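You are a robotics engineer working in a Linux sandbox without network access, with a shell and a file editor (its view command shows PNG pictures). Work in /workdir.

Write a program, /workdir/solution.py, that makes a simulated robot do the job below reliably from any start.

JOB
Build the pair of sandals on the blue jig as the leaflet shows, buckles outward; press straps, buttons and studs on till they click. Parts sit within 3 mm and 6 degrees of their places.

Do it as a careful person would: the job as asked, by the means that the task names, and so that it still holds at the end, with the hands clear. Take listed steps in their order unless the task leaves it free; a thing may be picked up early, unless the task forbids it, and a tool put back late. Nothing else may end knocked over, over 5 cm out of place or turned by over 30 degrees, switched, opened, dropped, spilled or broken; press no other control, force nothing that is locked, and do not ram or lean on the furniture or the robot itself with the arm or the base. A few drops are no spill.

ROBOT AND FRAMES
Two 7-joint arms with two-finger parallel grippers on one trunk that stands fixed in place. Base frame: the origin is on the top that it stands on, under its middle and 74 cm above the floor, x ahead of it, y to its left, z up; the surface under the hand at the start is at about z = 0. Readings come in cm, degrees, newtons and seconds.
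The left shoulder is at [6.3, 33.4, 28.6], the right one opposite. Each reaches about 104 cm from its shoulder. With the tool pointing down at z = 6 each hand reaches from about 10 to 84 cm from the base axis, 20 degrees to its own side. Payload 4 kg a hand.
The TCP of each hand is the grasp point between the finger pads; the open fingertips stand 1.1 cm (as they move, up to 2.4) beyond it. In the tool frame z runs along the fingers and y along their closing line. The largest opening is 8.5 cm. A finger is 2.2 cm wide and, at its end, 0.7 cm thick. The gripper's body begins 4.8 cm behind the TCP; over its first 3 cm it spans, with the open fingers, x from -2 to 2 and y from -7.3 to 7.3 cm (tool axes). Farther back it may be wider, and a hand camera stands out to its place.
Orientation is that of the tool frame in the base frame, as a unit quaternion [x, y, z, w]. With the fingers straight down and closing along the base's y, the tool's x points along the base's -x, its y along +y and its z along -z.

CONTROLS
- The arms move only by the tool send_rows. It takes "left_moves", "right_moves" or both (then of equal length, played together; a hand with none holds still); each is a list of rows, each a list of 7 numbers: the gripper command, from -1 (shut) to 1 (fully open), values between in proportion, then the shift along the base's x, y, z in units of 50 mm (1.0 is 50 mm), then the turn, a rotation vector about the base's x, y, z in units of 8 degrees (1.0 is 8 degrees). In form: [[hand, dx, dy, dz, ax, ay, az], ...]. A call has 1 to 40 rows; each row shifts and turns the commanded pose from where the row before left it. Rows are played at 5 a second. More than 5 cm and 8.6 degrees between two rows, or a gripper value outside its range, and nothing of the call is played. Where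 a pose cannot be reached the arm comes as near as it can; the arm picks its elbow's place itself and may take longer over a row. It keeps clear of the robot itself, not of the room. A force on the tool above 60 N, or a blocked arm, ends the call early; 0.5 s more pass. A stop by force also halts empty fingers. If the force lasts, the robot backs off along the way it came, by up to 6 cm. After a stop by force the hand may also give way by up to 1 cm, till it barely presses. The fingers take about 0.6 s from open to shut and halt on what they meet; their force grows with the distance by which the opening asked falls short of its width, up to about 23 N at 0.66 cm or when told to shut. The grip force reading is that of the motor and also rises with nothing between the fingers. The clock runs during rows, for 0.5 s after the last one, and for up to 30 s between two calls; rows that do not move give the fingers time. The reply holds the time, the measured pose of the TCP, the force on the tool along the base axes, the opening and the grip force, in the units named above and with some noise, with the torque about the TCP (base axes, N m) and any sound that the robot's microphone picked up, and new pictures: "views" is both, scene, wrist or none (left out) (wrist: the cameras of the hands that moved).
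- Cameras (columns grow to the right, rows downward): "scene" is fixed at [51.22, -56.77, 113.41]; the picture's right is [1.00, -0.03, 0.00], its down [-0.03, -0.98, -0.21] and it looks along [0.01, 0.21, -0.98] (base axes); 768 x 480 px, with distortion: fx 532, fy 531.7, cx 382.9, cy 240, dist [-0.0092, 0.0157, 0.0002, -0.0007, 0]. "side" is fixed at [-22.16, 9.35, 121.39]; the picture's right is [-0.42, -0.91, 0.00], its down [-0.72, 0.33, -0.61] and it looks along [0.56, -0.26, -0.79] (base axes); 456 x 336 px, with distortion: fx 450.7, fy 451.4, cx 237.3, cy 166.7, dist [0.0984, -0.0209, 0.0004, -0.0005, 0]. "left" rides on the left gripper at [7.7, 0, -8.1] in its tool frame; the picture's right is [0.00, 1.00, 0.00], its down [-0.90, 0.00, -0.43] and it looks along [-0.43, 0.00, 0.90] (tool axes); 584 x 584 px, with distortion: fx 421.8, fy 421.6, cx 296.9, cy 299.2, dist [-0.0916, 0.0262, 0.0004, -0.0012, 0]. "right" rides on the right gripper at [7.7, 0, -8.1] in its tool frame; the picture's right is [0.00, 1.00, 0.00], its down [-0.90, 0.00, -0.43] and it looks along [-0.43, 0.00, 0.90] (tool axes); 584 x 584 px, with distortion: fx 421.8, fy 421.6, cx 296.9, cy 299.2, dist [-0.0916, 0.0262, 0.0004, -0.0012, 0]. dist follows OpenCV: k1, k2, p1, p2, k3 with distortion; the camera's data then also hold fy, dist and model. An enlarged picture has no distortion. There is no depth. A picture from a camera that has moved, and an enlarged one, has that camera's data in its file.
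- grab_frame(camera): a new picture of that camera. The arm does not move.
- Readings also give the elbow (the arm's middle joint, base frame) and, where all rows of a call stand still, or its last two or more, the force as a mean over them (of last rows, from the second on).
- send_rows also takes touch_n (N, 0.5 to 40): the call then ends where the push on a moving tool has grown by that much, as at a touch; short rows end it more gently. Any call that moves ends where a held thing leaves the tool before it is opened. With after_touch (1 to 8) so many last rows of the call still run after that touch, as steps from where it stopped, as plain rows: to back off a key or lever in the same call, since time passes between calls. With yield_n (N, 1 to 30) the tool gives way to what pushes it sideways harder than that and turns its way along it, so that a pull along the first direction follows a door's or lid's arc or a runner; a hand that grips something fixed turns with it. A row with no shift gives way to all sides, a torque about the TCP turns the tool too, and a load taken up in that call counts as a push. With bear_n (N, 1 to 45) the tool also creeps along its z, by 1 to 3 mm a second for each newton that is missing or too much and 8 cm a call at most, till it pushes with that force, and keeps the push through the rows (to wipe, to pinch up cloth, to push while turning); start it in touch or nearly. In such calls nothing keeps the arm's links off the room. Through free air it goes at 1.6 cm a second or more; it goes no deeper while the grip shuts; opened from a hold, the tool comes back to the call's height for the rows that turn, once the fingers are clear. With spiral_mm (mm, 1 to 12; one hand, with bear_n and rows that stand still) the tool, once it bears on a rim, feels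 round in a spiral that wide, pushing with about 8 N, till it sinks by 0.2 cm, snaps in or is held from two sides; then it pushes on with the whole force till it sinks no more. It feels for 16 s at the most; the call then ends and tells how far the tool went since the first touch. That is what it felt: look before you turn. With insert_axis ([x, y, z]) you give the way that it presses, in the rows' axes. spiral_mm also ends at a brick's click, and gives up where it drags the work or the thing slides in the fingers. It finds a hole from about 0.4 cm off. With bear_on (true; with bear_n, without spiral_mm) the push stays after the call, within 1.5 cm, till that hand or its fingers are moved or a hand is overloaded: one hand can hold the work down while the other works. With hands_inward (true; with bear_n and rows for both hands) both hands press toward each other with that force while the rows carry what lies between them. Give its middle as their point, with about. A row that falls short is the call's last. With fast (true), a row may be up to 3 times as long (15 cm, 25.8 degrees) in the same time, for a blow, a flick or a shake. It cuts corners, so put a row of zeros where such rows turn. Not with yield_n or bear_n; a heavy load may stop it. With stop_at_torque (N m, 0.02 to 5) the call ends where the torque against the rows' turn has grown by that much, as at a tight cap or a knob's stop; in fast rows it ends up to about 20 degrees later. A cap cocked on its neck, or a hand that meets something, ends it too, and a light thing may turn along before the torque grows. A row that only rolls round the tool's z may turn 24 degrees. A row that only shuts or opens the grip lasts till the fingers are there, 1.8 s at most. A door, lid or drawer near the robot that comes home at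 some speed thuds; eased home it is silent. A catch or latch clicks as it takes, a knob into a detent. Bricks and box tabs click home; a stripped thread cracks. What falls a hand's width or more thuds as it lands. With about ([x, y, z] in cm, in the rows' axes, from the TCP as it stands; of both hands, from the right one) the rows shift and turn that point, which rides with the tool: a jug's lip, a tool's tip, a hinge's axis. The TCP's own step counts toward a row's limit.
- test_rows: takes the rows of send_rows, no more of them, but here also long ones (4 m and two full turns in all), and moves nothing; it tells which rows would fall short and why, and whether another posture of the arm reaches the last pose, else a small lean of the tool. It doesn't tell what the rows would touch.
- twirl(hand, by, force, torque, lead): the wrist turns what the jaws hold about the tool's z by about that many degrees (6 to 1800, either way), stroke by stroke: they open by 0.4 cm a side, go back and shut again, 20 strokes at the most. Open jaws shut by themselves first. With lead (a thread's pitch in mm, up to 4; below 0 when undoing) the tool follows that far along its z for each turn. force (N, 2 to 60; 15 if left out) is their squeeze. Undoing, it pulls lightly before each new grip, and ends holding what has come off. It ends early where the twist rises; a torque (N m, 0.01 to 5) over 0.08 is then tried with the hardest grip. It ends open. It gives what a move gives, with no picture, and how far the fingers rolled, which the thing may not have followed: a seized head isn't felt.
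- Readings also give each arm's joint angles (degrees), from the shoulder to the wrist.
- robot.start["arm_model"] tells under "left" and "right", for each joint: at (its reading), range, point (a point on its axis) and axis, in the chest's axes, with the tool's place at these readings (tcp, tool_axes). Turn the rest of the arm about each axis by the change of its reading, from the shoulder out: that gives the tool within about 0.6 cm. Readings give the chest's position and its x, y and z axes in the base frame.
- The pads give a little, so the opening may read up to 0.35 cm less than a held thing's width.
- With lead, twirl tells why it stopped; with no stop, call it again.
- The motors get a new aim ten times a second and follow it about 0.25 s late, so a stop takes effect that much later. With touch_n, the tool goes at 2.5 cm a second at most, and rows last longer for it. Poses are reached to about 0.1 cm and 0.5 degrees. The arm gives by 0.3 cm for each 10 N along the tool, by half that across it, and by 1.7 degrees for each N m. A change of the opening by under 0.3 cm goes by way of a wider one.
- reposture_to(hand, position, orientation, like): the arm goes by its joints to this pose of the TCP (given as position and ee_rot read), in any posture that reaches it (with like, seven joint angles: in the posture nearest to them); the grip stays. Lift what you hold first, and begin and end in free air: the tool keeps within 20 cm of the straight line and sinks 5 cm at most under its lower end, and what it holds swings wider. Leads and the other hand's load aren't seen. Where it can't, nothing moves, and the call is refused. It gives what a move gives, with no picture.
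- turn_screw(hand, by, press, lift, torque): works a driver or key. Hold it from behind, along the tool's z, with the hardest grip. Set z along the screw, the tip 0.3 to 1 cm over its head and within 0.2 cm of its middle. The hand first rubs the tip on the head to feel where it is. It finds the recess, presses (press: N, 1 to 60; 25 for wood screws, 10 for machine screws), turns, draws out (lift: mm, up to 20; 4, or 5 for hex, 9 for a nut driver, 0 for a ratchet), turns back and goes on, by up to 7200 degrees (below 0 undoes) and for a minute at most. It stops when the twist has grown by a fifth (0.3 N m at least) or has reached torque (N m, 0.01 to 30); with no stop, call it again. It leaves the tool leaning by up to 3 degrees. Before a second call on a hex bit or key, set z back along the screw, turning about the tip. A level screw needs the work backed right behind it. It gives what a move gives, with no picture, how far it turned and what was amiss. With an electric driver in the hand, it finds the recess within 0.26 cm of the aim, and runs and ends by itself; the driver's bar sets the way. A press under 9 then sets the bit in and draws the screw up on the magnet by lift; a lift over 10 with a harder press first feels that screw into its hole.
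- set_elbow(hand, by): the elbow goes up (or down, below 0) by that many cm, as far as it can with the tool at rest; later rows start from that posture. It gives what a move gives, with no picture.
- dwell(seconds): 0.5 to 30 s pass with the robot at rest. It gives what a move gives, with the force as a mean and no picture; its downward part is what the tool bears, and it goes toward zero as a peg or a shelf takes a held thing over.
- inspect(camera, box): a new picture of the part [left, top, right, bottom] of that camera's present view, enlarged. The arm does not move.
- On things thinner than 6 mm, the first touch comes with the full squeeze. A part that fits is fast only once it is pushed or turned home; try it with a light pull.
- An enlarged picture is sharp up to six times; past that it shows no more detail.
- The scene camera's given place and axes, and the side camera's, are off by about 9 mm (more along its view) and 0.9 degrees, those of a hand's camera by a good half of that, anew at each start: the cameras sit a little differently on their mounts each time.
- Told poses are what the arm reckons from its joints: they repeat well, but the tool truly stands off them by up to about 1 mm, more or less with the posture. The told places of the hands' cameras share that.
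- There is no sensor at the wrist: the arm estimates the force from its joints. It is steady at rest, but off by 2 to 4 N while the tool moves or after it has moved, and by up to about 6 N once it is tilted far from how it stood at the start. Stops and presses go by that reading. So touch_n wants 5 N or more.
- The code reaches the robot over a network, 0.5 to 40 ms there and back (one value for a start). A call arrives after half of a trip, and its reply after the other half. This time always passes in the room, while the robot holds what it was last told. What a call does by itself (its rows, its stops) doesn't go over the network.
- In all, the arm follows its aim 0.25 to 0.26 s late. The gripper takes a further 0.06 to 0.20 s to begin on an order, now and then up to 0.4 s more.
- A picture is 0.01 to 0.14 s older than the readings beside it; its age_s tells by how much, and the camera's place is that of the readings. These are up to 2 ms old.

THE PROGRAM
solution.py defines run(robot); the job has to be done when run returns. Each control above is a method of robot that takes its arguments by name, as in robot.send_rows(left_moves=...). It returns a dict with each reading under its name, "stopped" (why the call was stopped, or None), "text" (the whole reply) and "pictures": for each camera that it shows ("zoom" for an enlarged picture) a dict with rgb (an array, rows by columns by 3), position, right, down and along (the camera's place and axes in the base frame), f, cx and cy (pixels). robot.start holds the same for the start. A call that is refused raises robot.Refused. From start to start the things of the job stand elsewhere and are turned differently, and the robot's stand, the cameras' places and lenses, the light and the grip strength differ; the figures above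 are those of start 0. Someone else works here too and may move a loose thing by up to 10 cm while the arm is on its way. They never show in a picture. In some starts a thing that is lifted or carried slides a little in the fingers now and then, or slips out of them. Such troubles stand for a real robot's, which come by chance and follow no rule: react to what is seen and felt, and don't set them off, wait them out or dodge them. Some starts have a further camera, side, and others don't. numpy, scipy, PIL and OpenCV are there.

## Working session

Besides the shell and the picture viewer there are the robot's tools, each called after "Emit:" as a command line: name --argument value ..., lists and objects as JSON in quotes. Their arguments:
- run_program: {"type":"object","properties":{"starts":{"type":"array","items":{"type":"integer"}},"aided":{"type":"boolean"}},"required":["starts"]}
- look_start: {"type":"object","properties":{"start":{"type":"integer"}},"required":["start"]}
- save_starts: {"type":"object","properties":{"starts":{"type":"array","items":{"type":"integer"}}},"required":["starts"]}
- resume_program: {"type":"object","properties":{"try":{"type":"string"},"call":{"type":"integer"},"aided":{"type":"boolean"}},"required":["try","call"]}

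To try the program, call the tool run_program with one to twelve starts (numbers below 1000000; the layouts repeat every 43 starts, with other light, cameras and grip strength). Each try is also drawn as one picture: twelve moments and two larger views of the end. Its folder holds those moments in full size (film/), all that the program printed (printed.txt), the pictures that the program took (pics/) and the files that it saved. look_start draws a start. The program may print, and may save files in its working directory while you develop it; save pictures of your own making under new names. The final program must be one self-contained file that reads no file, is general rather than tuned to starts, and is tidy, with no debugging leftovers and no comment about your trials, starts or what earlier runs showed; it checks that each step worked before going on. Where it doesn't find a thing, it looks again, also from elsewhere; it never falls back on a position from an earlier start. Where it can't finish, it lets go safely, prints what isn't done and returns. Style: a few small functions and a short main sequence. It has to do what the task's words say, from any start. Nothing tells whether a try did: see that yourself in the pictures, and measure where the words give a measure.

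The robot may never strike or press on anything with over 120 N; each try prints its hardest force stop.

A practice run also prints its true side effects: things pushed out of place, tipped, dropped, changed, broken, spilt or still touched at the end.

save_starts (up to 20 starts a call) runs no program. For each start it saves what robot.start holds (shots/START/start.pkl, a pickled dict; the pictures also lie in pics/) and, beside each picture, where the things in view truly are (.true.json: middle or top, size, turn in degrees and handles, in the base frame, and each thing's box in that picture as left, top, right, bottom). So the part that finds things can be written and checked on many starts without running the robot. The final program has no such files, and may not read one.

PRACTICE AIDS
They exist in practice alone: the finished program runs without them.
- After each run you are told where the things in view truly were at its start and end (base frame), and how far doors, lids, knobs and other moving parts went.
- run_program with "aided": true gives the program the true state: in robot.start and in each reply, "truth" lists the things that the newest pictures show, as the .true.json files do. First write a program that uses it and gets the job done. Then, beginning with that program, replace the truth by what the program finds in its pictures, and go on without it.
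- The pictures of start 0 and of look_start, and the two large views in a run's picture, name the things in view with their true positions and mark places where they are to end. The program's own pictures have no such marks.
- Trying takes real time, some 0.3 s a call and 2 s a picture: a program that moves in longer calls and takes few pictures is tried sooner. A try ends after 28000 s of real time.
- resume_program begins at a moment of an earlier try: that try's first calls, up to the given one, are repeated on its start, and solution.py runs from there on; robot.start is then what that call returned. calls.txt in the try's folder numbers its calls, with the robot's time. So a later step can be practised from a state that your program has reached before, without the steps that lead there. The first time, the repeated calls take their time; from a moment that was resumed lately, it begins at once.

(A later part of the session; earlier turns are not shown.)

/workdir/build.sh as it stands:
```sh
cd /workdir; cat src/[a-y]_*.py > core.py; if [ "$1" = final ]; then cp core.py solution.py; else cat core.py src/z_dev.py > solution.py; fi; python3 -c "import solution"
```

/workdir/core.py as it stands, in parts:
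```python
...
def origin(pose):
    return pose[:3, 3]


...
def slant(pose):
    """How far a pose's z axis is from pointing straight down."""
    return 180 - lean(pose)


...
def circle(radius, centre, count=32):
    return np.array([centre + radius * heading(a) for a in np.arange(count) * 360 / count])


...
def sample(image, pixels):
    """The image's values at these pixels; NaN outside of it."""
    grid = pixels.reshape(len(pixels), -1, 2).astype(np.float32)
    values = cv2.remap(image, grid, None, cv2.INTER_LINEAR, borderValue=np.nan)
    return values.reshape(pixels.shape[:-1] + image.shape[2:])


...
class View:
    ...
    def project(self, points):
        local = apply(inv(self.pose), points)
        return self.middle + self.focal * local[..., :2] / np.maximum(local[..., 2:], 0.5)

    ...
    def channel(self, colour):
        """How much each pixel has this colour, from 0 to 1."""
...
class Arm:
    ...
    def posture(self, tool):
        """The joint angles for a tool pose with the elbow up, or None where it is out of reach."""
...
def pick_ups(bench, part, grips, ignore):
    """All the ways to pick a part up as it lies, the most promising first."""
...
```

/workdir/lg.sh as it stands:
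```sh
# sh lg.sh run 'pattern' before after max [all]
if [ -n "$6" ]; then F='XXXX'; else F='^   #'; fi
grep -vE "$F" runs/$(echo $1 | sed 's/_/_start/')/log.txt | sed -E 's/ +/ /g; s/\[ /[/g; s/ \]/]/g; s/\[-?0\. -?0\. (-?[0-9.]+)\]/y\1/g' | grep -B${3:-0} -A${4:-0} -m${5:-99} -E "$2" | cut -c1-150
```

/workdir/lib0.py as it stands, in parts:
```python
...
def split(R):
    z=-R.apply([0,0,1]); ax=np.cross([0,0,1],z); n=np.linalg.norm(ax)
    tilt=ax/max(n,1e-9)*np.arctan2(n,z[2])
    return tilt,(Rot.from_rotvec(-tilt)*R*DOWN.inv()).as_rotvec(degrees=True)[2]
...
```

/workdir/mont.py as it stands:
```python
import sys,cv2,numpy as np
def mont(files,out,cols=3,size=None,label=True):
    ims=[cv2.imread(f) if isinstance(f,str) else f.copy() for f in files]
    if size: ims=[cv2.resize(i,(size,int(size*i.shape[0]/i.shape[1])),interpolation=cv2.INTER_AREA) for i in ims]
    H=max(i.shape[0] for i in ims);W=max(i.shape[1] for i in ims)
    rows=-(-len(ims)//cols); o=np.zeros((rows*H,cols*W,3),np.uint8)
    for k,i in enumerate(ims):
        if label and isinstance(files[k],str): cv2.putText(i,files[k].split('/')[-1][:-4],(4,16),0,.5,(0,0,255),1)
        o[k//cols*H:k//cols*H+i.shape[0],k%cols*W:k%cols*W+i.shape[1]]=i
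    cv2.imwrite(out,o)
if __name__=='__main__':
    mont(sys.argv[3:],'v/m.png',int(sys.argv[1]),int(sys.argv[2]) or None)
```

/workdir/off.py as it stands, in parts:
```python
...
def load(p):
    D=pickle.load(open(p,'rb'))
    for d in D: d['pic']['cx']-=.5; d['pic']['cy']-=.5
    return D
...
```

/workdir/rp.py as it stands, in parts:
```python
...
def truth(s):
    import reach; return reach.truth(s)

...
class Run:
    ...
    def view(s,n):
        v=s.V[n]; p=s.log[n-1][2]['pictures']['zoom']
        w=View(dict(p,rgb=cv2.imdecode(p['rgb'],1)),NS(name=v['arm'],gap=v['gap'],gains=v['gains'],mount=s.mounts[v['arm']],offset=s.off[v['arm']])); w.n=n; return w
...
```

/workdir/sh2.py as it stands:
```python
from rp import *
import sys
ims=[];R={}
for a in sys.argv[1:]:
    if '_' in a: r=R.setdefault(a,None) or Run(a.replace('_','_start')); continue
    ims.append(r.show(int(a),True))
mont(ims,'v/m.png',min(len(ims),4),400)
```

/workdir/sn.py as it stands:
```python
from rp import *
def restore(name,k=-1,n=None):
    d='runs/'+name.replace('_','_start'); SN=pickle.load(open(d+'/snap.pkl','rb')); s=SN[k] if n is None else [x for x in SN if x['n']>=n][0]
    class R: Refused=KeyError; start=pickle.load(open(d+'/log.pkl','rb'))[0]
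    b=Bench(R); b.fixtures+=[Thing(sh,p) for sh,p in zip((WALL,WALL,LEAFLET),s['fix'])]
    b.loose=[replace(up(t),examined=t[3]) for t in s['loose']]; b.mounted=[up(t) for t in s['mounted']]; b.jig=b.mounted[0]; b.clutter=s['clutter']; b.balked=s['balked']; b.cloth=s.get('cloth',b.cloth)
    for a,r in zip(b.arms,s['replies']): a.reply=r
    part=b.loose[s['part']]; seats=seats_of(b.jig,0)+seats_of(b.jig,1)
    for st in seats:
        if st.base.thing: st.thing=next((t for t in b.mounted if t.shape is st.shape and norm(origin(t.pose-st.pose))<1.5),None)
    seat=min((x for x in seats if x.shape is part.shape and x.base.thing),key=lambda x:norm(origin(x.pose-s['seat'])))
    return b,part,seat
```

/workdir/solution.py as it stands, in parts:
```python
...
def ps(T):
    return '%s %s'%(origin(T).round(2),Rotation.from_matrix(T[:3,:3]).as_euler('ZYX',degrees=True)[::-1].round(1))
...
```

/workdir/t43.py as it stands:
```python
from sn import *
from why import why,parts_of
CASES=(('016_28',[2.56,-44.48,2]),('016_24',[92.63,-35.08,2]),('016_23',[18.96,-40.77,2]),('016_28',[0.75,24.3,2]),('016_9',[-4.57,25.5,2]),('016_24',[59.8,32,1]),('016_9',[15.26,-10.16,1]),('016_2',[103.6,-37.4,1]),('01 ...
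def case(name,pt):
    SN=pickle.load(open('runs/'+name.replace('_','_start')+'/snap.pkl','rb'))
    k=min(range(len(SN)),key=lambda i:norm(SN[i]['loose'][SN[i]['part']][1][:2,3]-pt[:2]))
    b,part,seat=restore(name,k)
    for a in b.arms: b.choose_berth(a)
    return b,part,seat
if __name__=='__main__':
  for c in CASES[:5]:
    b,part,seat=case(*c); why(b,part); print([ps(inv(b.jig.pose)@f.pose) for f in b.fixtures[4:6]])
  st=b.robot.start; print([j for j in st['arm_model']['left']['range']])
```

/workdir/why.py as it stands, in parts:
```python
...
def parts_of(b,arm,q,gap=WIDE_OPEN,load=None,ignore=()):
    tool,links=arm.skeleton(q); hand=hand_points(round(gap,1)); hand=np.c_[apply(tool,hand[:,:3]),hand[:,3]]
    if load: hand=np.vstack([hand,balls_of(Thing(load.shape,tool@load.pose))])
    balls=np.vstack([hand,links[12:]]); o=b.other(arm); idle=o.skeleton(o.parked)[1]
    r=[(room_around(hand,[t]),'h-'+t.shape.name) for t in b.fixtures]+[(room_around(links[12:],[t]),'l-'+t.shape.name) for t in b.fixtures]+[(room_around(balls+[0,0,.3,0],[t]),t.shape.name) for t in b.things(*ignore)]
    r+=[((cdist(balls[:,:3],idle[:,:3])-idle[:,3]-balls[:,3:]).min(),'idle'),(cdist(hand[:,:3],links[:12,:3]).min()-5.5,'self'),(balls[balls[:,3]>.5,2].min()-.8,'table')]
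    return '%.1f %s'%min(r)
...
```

View /workdir/v/m.png

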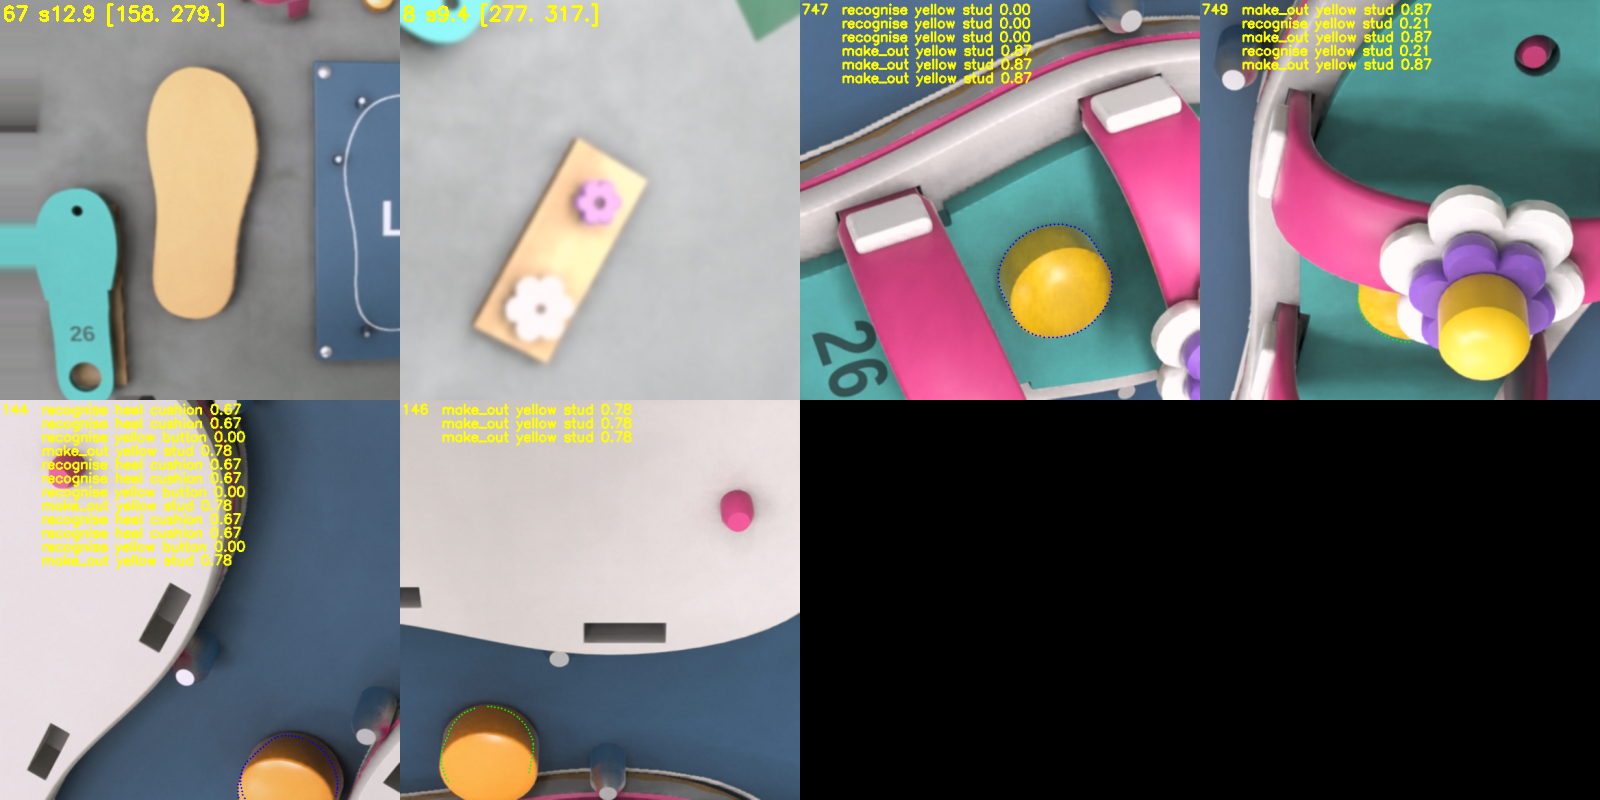

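```bash
cd /workdir && cat > t75.py <<'EOF'
from rp import *
from reach import truth
seen=set(); COL={'strap stud':'amber','flower button':'amber','heel cushion':'amber','small flower':'purple','footbed':'teal','strap':'pink'}
R={}
for d in sorted(glob.glob('runs/0[12][05678]_*'))[::-1]:
    s=int(d[14:])
    if s in seen or not os.path.exists(d+'/fits.pkl'): continue
    seen.add(s); r=Run(d[5:]); ns=sorted(r.V)[:8]
    for t in truth(s):
        k=next((k for k in COL if t['name'].endswith(k)),None)
        if not k or 'heel strap' in t['name']: continue
        p=np.array(t['centre'])+([0,0,1.2 if 'toe' in t['name'] else 2.4] if k=='strap' else 0); best=None
        for n in ns[1:]:
            v=r.view(n); u=v.project(p+circle(.7 if k=='small flower' else .4,0*Z,8))
            if ((u>5)&(u<v.rgb.shape[0]-5)).all():
                c=np.median(sample(v.rgb,u),0); h=cv2.cvtColor(c[None,None].astype('f'),cv2.COLOR_RGB2HSV)[0,0]; ch=np.median(sample(v.channel(COL[k]),u))
                if best is None or (ch,h[1])>(best[0],best[2][1]): best=(ch,s,h,v.gains)
        if best: R.setdefault(k,[]).append(best)
for k,v in R.items():
    print(k,'hue',np.percentile([x[2][0] for x in v],[0,5,50,95,100]).round()); print('   ',['%.2f s%d %s %s'%x for x in sorted(v,key=lambda x:x[0])[:4]])
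EOF
python3 t75.py; grep -m2 -o 'row 12 (row.*' runs/020_start28/log.txt; python3 - <<'EOF'
import pickle
st,L=pickle.load(open('/workdir/runs/020_start28/log.pkl','rb'))
for n in 542,544: print([l for l in L[n-1][2]['text'].split('\n') if 'reach' in l],L[n-1][2]['right_joint angles'])
EOF
grep -h 'PLAN right toe' runs/01[67]_start28/log.txt | head -5
```

```text
footbed hue [176. 177. 178. 180. 181.]
    ['0.64 s18 [180.81   0.43   0.98] [1.04 0.98 0.99]', '0.68 s26 [180.19   0.45   0.86] [0.99 0.99 1.02]', '0.68 s4 [179.67   0.46   0.87] [1.01 0.98 1.01]', '0.70 s19 [179.99   0.47   0.94] [1.03 0.99 0.98]']
heel cushion hue [29. 31. 38. 45. 51.]
    ['0.33 s24 [42.56  0.26  1.  ] [1.02 0.98 1.  ]', '0.37 s28 [46.91  0.28  0.88] [1.01 0.96 1.03]', '0.44 s11 [43.32  0.32  0.96] [0.96 0.98 1.06]', '0.48 s8 [39.87  0.35  0.89] [0.97 0.97 1.06]']
small flower hue [268. 269. 271. 277. 309.]
    ['0.00 s18 [308.8    0.24   1.02] [1.04 0.98 0.99]', '0.47 s6 [280.52   0.34   0.98] [1.05 0.96 0.99]', '0.47 s26 [276.59   0.34   0.98] [0.99 0.99 1.02]', '0.50 s19 [280.7    0.35   0.98] [1.03 0.99 0.98]']
strap hue [326. 332. 335. 337. 339.]
    ['0.58 s26 [334.14   0.4    0.94] [0.99 0.99 1.02]', '0.61 s24 [333.85   0.42   1.01] [1.02 0.98 1.  ]', '0.64 s26 [332.22   0.44   0.94] [0.99 0.99 1.02]', '0.69 s2 [336.29   0.46   0.86] [0.97 0.97 1.07]']
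flower button hue [41. 46. 50. 55. 57.]
    ['0.60 s28 [53.51  0.41  0.88] [1.01 0.96 1.03]', '0.64 s17 [53.38  0.44  0.99] [0.99 0.96 1.05]', '0.78 s24 [53.68  0.51  0.99] [1.02 0.98 1.  ]', '0.88 s18 [54.09  0.57  1.03] [1.04 0.98 0.99]']
strap stud hue [48. 48. 53. 58. 59.]
    ['0.50 s26 [55.17  0.36  0.97] [0.99 0.99 1.02]', '0.55 s24 [55.27  0.38  1.  ] [1.02 0.98 1.  ]', '0.61 s4 [51.42  0.42  1.01] [1.01 0.98 1.01]', '0.62 s11 [59.23  0.42  0.96] [0.96 0.98 1.06]']
row 12 (row 12: the arm would meet the robot's body; short by 0.4 cm and 0.0 degrees)
row 12 (row 12: the arm would meet the robot's body; short by 0.3 cm and 0.0 degrees)
["right hand out of reach, approached as far as the arm can: row 6 (row 6: the arm would meet the robot's body; short by 0.8 cm and 0.0 degrees)"] [-15.7, 42.8, 3.6, 134.0, 19.9, 60.2, 4.2]
["right hand out of reach, approached as far as the arm can: row 12 (row 12: the arm would meet the robot's body; short by 0.4 cm and 0.0 degrees)"] [-16.7, 47.4, 5.8, 139.8, 24.0, 49.8, 1.4]
NOPLAN right toe strap [  2.56 -44.48   0.  ] [ 0.  -0.  87.5]
NOPLAN right toe strap [  2.58 -44.49  -0.  ] [ 0.  -0.  87.6]
NOPLAN right toe strap [  2.56 -44.52  -0.  ] [ 0.  -0.  87.6]
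```

```bash
cd /workdir && sed -n '539,544p' runs/020_start28/calls.txt | cut -c1-100; cp core.py solution.py; cat >> solution.py <<'EOF'

import re
def run(robot):
    np.set_printoptions(precision=2,suppress=True)
    r=robot.send_rows(right_moves=[[2*1.38/8.5-1,0,0,0,0,0,0]]*3); p=np.array(r['right_position']); g=2*1.38/8.5-1
    def rows(a,b,pace):
        n=int(norm(b-a)/pace)+1; return [[g,*((b-a)/n/5),0,0,0]]*n
    for y in -43.5,-44,-44.5,-45,-45.5,-46:
        for x in 8,6,4.5,3:
            t=robot.test_rows(right_moves=rows(p,np.array([x,y,6.8]),1.0)); m=re.search(r'row \d+.{0,90}',t['text'].replace('\n',' '))
            print(y,x,m and m[0].replace('the arm would ','').replace('degrees',''))
    for goal in [[8,-44.5,11],[4.3,-44.5,8.5],[4.3,-44.5,8.5],[4.3,-44.5,8.5],[4.3,-44.5,7.5],[4.3,-44.5,7.5]]:
        r=robot.send_rows(right_moves=rows(np.array(r['right_position']),np.array(goal),.4),touch_n=10,views='none')
        print(goal,r['right_position'],r['right_contact_force'],r['right_joint angles'][3],re.findall(r'\(row.*',r['text']),r['stopped'])
    robot.grab_frame(camera='scene'); robot.grab_frame(camera='right')
EOF
python3 - <<'EOF'
import sys; sys.argv=['x']
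import os; os.system('cp solution.py exp.py; sh build.sh')
from t43 import *
b,part,seat=case('020_28',[2.55,-44.53]); print([ps(f.pose) for f in b.fixtures[4:6]],b.arms[1].shoulder)
for p in list(pick_ups(b,part,part.shape.grips,[part]))[:9]: print(p.grip.angle,round(slant(p.low)),origin(p.low),p.arm.posture(p.low).round(),parts_of(b,p.arm,p.arm.posture(p.low),1.4,ignore=[part]))
os.system('cp exp.py solution.py')
EOF
```

```text
539 949.2 s inspect
540 952.4 s reposture_to
541 959.9 s reposture_to
542 964.7 s send_rows
543 964.7 s inspect
544 967.7 s send_rows
['[73.73 -7.48  0.  ] [ -0.   0. -90.]', '[ 28.91 -53.45   0.  ] [  -0.   -0. -179.]'] [  6.   -33.    28.57]
6 58 [  3.84 -44.45   6.81] [-22.  53.   0. 141. -31.  45.   9.] -0.4 self
```

Emit:
resume_program --try "020_start28" --call 541

```text
start 28: the program ran to its end; ended at 974 s after 33 calls; force stops 0; side effects: none; picture: runs/021_start28/film.png
truly, at the start (base frame, cm): left sandal sole middle [10.9, 12.1, 1.2], turned -1.0 degrees; left footbed middle [25.8, 18.7, 2.0], turned -91.0 degrees; heel cushion middle [51.0, 27.0, 0.6], turned 37.0 degrees; large flower middle [42.0, 23.0, 2.0], turned -90.0 degrees; small flower middle [42.0, 29.0, 2.0], turned -90.0 degrees; right sandal sole middle [4.7, -17.2, 1.2], turned -38.0 degrees; right footbed middle [28.7, -39.4, 2.0], turned -87.0 degrees; heel cushion middle [39.4, -23.0, 0.6], turned -58.0 degrees; large flower middle [48.9, -34.5, 2.0], turned -70.0 degrees; small flower middle [50.9, -40.1, 2.0], turned -70.0 degrees; left toe strap middle [34.2, 35.1, 3.1], turned 92.0 degrees; left middle strap middle [46.8, 7.2, 3.4], turned 171.0 degrees; left heel strap middle [22.7, 29.4, 2.6], turned 146.0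 degrees; flower button middle [44.6, 15.4, 0.6], turned -78.0 degrees; strap stud middle [36.8, 8.7, 0.6], turned -115.0 degrees; right toe strap middle [2.7, -44.4, 3.1], turned 88.0 degrees
truly, at the end (base frame, cm): left sandal sole middle [28.5, -1.3, 2.2], turned -90.0 degrees; left footbed middle [28.5, -1.3, 3.0], turned -90.0 degrees; heel cushion middle [22.6, -1.3, 2.7], turned -56.0 degrees; large flower middle [42.0, 23.2, 2.0], turned -91.0 degrees; small flower middle [42.0, 29.1, 2.0], turned -90.0 degrees; right sandal sole middle [28.6, -13.7, 2.2], turned -91.0 degrees; right footbed middle [28.6, -13.8, 3.0], turned -91.0 degrees; heel cushion middle [22.7, -13.7, 2.7], turned -55.0 degrees; large flower middle [48.9, -34.5, 2.0], turned -70.0 degrees; small flower middle [50.9, -40.1, 2.0], turned -70.0 degrees; left toe strap middle [32.6, 19.7, 1.1], turned -60.0 degrees; left middle strap middle [27.8, -1.1, 5.0], turned -89.0 degrees; left heel strap middle [22.2, -1.2, 4.2], turned -89.0 degrees; flower button middle [44.6, 15.4, 0.6], turned -78.0 degrees; strap stud middle [36.8, 8.7, 0.6], turned -115.0 degrees; right toe strap middle [2.7, -44.4, 3.1], turned 88.0 degrees
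-43.5 8 None
-43.5 6 None
-43.5 4.5 row 16, 17 (row 16: meet the robot's body; short by 1.0 cm and 0.0 ; no cle
-43.5 3 row 16, 17, 18, 19 (row 16: meet the robot's body; short by 1.0 cm and 0.0 
-44 8 None
-44 6 None
-44 4.5 row 16, 17 (row 16: meet the robot's body; short by 0.5 cm and 0.0 ; no cle
-44 3 row 16, 17, 18, 19 (row 16: meet the robot's body; short by 0.5 cm and 0.0 
-44.5 8 None
-44.5 6 None
-44.5 4.5 row 17 (row 17: meet the robot's body; short by 0.6 cm and 0.0 ; no clear p
-44.5 3 row 17, 18, 19 (row 17: meet the robot's body; short by 1.0 cm and 0.0 ; no
-45 8 None
-45 6 None
-45 4.5 None
-45 3 row 18, 19 (row 18: meet the robot's body; short by 0.6 cm and 0.0 ; no cle
-45.5 8 None
-45.5 6 None
-45.5 4.5 None
-45.5 3 None
-46 8 None
-46 6 None
-46 4.5 None
-46 3 None
[8, -44.5, 11] [8.13, -44.41, 11.05] [2.8, 1.7, 2.3] 134.7 [] None
[4.3, -44.5, 8.5] [4.88, -44.52, 8.88] [2.6, 2.3, 3.2] 139.9 ["(row 11: the arm would meet the robot's body; short by 0.3 cm and 0.0 degrees)"] None
[4.3, -44.5, 8.5] [4.9, -44.53, 8.88] [2.5, 2.2, 3.2] 139.9 ["(row 1: the arm would meet the robot's body; short by 0.3 cm and 0.0 degrees)"] None
[4.3, -44.5, 8.5] [4.9, -44.53, 8.88] [2.2, 2.1, 3.6] 139.9 ["(row 1: the arm would meet the robot's body; short by 0.4 cm and 0.0 degrees)"] None
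[4.3, -44.5, 7.5] [4.9, -44.53, 8.88] [2.2, 2.4, 3.4] 139.9 ["(row 1: the arm would meet the robot's body; short by 0.4 cm and 0.0 degrees)"] None
[4.3, -44.5, 7.5] [4.9, -44.53, 8.88] [2.2, 2.1, 3.0] 139.9 ["(row 1: the arm would meet the robot's body; short by 0.4 cm and 0.0 degrees)"] None
```

```bash
cd /workdir && sh build.sh; grep -E -A5 'PLAN right heel' runs/020_start23/log.txt | grep -E 'PLAN|TOUCH|reach' | sed -E 's/ +/ /g; s/RELAY.*//' | cut -c1-140 | head -22; sh lg.sh 020_22 'no longer|missed' 3 0 3; sh lg.sh 020_28 'DROP yellow stud' 0 50 1 | grep -E 'see.*stud.*\[3[2-6]' 
```

```text
PLAN right heel strap [ 9. -44.39 -0. ] [ 0. -0. 89.1] 0.94 right tilt 30 cost 284 163 
PLAN right heel strap [ 4.59 -39.41 5.69] [128.8 12.9 -52.4] 0.87 right tilt 62 cost 2846 442 
 #285 t563 send r p[ 6.51 -41.09 6.34] F[2. 1. 4.] gap 2.65 TOUCH
PLAN right heel strap [ 3.82 -39.17 5.89] [129.8 5.3 -60. ] 0.72 right tilt 62 cost 2786 441 
 #296 t598 send r p[ 5.51 -41.6 6.17] F[-1. 2. 4.] gap 2.57 TOUCH
PLAN right heel strap [ 3.48 -39.13 5.83] [128.8 4.4 -65.4] 0.8 right tilt 63 cost 3263 442 
 #307 t633 send r p[ 5.03 -41.83 6.31] F[-2. 2. 4.] gap 2.59 TOUCH
PLAN right heel strap [ 3.25 -39.06 5.76] [127.5 4.5 -68.3] 0.82 right tilt 63 cost 3925 268 
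 #318 t679 send r p[ 4.45 -41.97 6.51] F[-0. -3. 10.] gap 2.16 TOUCH
PLAN right heel strap [ -3.87 -39.18 5.2 ] [180. 0. -94.7] 0.8 right tilt 43 cost 1579 432 
 #329 t714 send r p[ -0.42 -39.59 3.6 ] F[-1. -2. -1.] gap 1.40 TOUCH
PLAN right heel strap [ -4.13 -39.08 5.2 ] [180. 0. -97.2] 0.82 right tilt 43 cost 2166 433 
 #340 t744 send r p[ -0.72 -39.52 3.67] F[-3. -2. 1.] gap 1.35 TOUCH
PLAN right heel strap [ -4.39 -38.97 5.2 ] [180. 0. -99.4] 0.82 right tilt 43 cost 2750 433 
 #351 t776 send r p[ -0.95 -39.59 3.6 ] F[-2. -3. 2.] gap 1.35 TOUCH
PLAN right heel strap [ -4.63 -38.83 5.2 ] [ 180. 0. -101.7] 0.83 right tilt 43 cost 3336 434 
 #362 t809 send r p[ -1.25 -39.62 3.62] F[-1. -3. -0.] gap 1.35 TOUCH
PLAN right heel strap [ -4.87 -38.71 5.2 ] [ 180. 0. -103.6] 0.83 right tilt 43 cost 3941 434 
 #373 t843 send r p[ -1.49 -39.62 3.62] F[-2. -4. -0.] gap 1.35 TOUCH
PLAN right heel strap [ -5.05 -38.58 5.2 ] [ 180. 0. -105.6] 0.83 right tilt 43 cost 4542 434 
 #384 t875 send r p[ -1.66 -39.62 3.64] F[-2. -0. -0.] gap 1.43 TOUCH
PLAN right heel strap [ -5.26 -38.44 5.2 ] [ 180. 0. -107.5] 0.88 right tilt 43 cost 5350 436 
 see #224 #222 left heel strap (0.91) -> left heel strap [37.89 8.71 0.] y-140.8 0.98 cpu 0.4
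PLAN left heel strap [37.89 8.71 0.] y-140.8 0.98 left tilt 0 cost 18 15 home cpu 0.0
 fit #228 pick_up left heel strap y0. y0. 0.00
Setback: the left heel strap is no longer where it was.
 see #233 #235 left heel strap (0.98) -> left heel strap [46.78 9.97 0.] y-32.3 0.70 cpu 0.3
PLAN left heel strap [46.78 9.97 0.] y-32.3 0.7 left tilt 0 cost 12 6 home cpu 0.0
 fit #238 pick_up left heel strap [0.16 -0.08 -0.] y-3.4 0.26
Setback: the left heel strap is no longer where it was.
--
PLAN left middle strap [57.27 12.8 0.] y109.8 0.95 right tilt 43 cost 422 238 home cpu 0.2
 fit #348 pick_up left middle strap [0.01 0.1 0.01] y1. 0.90
 load #351 [-0.16 0.06 0.06] y1.6 0.15
Setback: the fingers missed the left middle strap.
 see #822 #824 yellow stud (1.00) -> yellow stud [34.64 5.82 0.] y-8.7 0.00 cpu 0.1
 see #967 #969 yellow stud (0.73) -> yellow button [34.54 15.07 0.29] [83. -19.4 1.5] 0.59 cpu 6.8
 see #1005 #1007 yellow stud (0.41) -> yellow stud [34.46 14.15 0.94] [80.8 34.5 170.6] 0.66 cpu 7.3
 see #1007 #1005 yellow stud (0.66) -> yellow stud [34.46 14.15 0.94] [80.8 34.5 170.6] 0.66 cpu 7.0
 see #1007 #1005 yellow stud (0.66) -> yellow stud [34.46 14.15 0.94] [80.8 34.5 170.6] 0.66 cpu 7.6
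```

```bash
cd /workdir && sh lg.sh 020_7 'INS left middle|PRESS|INS right middle' 2 0 9; grep -n 'pop' runs/020_*/log.txt | cut -c1-160;  sh lg.sh 020_24 'INS left toe' 2 0 9; grep -h 'PLAN left middle' runs/020_start7/log.txt;  grep -h 'PLAN left toe' runs/020_start24/log.txt
```

```text
 load #422 y0. y0. 0.56
 fit #422 aim_at left sole [-0.06 -0.07 -0.06] y0.5 0.87
 INS left middle strap MISS #422 [0.02 0.05] 0.44/-0 0.42/1 0.40/4 0.40/4 0.35/6 0.32/8 0.32/8 0.31/10 0.30/12 0.29/14 0.27/16 0.27/15 0.26/17 0.32/3
 load #440 y0. y-0. 0.51
 fit #440 aim_at left sole [-0.03 -0.11 -0.07] y-0.2 0.83
 INS left middle strap MISS #440 [0.01 -0.01] 0.40/0 0.39/1 0.37/4 0.37/3 0.35/5 0.34/7 0.32/9 0.32/9 0.30/11 0.29/13 0.28/14 0.28/14 0.27/16 0.33/1
 load #458 y0. y0. 0.52
 fit #458 aim_at left sole [-0.02 -0.08 -0.03] y-0.6 0.73
 INS left middle strap MISS #458 [0.05 -0.04] 0.36/1 0.36/2 0.34/4 0.34/3 0.32/5 0.30/6 0.28/9 0.28/9 0.26/11 0.25/12 0.22/14 0.21/14 0.20/16 0.26/1
 load #476 y0. y-0. 0.56
 fit #476 aim_at left sole [-0.06 -0.13 -0.05] y-0.6 0.82
 INS left middle strap MISS #476 [-0.01 -0.04] 1.16/1
 load #481 y0. y0. 0.53
 fit #481 aim_at left sole [-0.04 -0.12 -0.05] y-0.7 0.72
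 INS left middle strap OK #481 [0.09 -0.02] 0.30/0<snap>
--
 load #565 y-0. y-0. 0.76
 fit #565 aim_at right sole [-0.1 0.08 0.02] y-0.4 0.91
 INS right middle strap OK #565 [0.08 -0.01] -0.04/3<snap>
! PRESS AGAIN right middle strap
! PRESS AGAIN left middle strap
runs/020_start7/log.txt:513:   #474 t824 send l p[ 37.77 -13.36   6.48] F[ 1.  1. -1.] gap 5.51  heard: pop
 load #443 y-0. y0. 0.79
 fit #443 aim_at left sole [-0.12 0.16 0.03] y-1.1 0.81
 INS left toe strap MISS #443 [-0.09 -0.03] 1.10/3
 load #448 y0. y0. 0.78
 fit #448 aim_at left sole [-0. 0.16 0.03] y-0.1 0.98
 INS left toe strap MISS #448 [-0.08 -0.04] 1.08/2
 load #453 y-0. y-0. 0.79
 fit #453 aim_at left sole [-0.01 0.16 0.03] y-0.2 0.99
 INS left toe strap MISS #453 [-0.06 0.] 1.09/2
 load #458 y0. y0. 0.79
 fit #458 aim_at left sole [-0.03 0.15 0.05] y-0.2 1.00
 INS left toe strap OK #458 [-0.04 0.05] -0.01/4<snap>
PLAN left middle strap [10.56  3.55  0.  ] [ 0.  -0.  53.6] 0.99 left tilt 37 cost 338 307 home cpu 0.2
PLAN left toe strap [43.96 -3.22 -0.  ] [  0.    0.  172.5] 0.95 right tilt 0 cost 31 32 home cpu 0.1
```

```bash
cd /workdir && grep -E 'heard' runs/020_start7/log.txt | sed -E 's/ +/ /g' | awk '{n=substr($1,2)+0; if(n>330&&n<620)print}' | cut -c1-150; sh lg.sh 020_7 'PLAN left middle' 0 4 1; python3 sh2.py 020_7 422 481 020_24 443 458 020_22 233 238 351 020_28 1005 1007 020_23 328 020_2 617 622
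```

```text
 #371 t673 send l p[ 43.83 -24.98 6.44] F[1. 0. 4.] gap 5.43 heard: snap
 #391 t712 send r p[ 58.05 -20.24 14.14] F[-2. -0. -1.] gap 7.03 heard: thud
 #474 t824 send l p[ 37.77 -13.36 6.48] F[ 1. 1. -1.] gap 5.51 heard: pop
 #483 t834 send l p[ 37.82 -13.25 5.17] F[2. 1. 0.] gap 5.51 heard: snap TOUCH
 #567 t986 send r p[ 47.17 -21.87 4.9 ] F[-3. -3. 3.] gap 5.51 heard: snap
 #596 t1036 send l p[ 39.01 -12.38 10.72] F[-0. 0. 3.] gap 0.00 heard: snap
PLAN left middle strap [10.56 3.55 0.] y53.6 0.99 left tilt 37 cost 338 307 home cpu 0.2
 fit #408 pick_up left middle strap [0.03 0.02 -0.03] y0.3 0.96
 load #411 [-0.16 0.05 0.06] y1.6 0.41
 load #420 y0. y-0. 0.76
 load #422 y0. y0. 0.56
```

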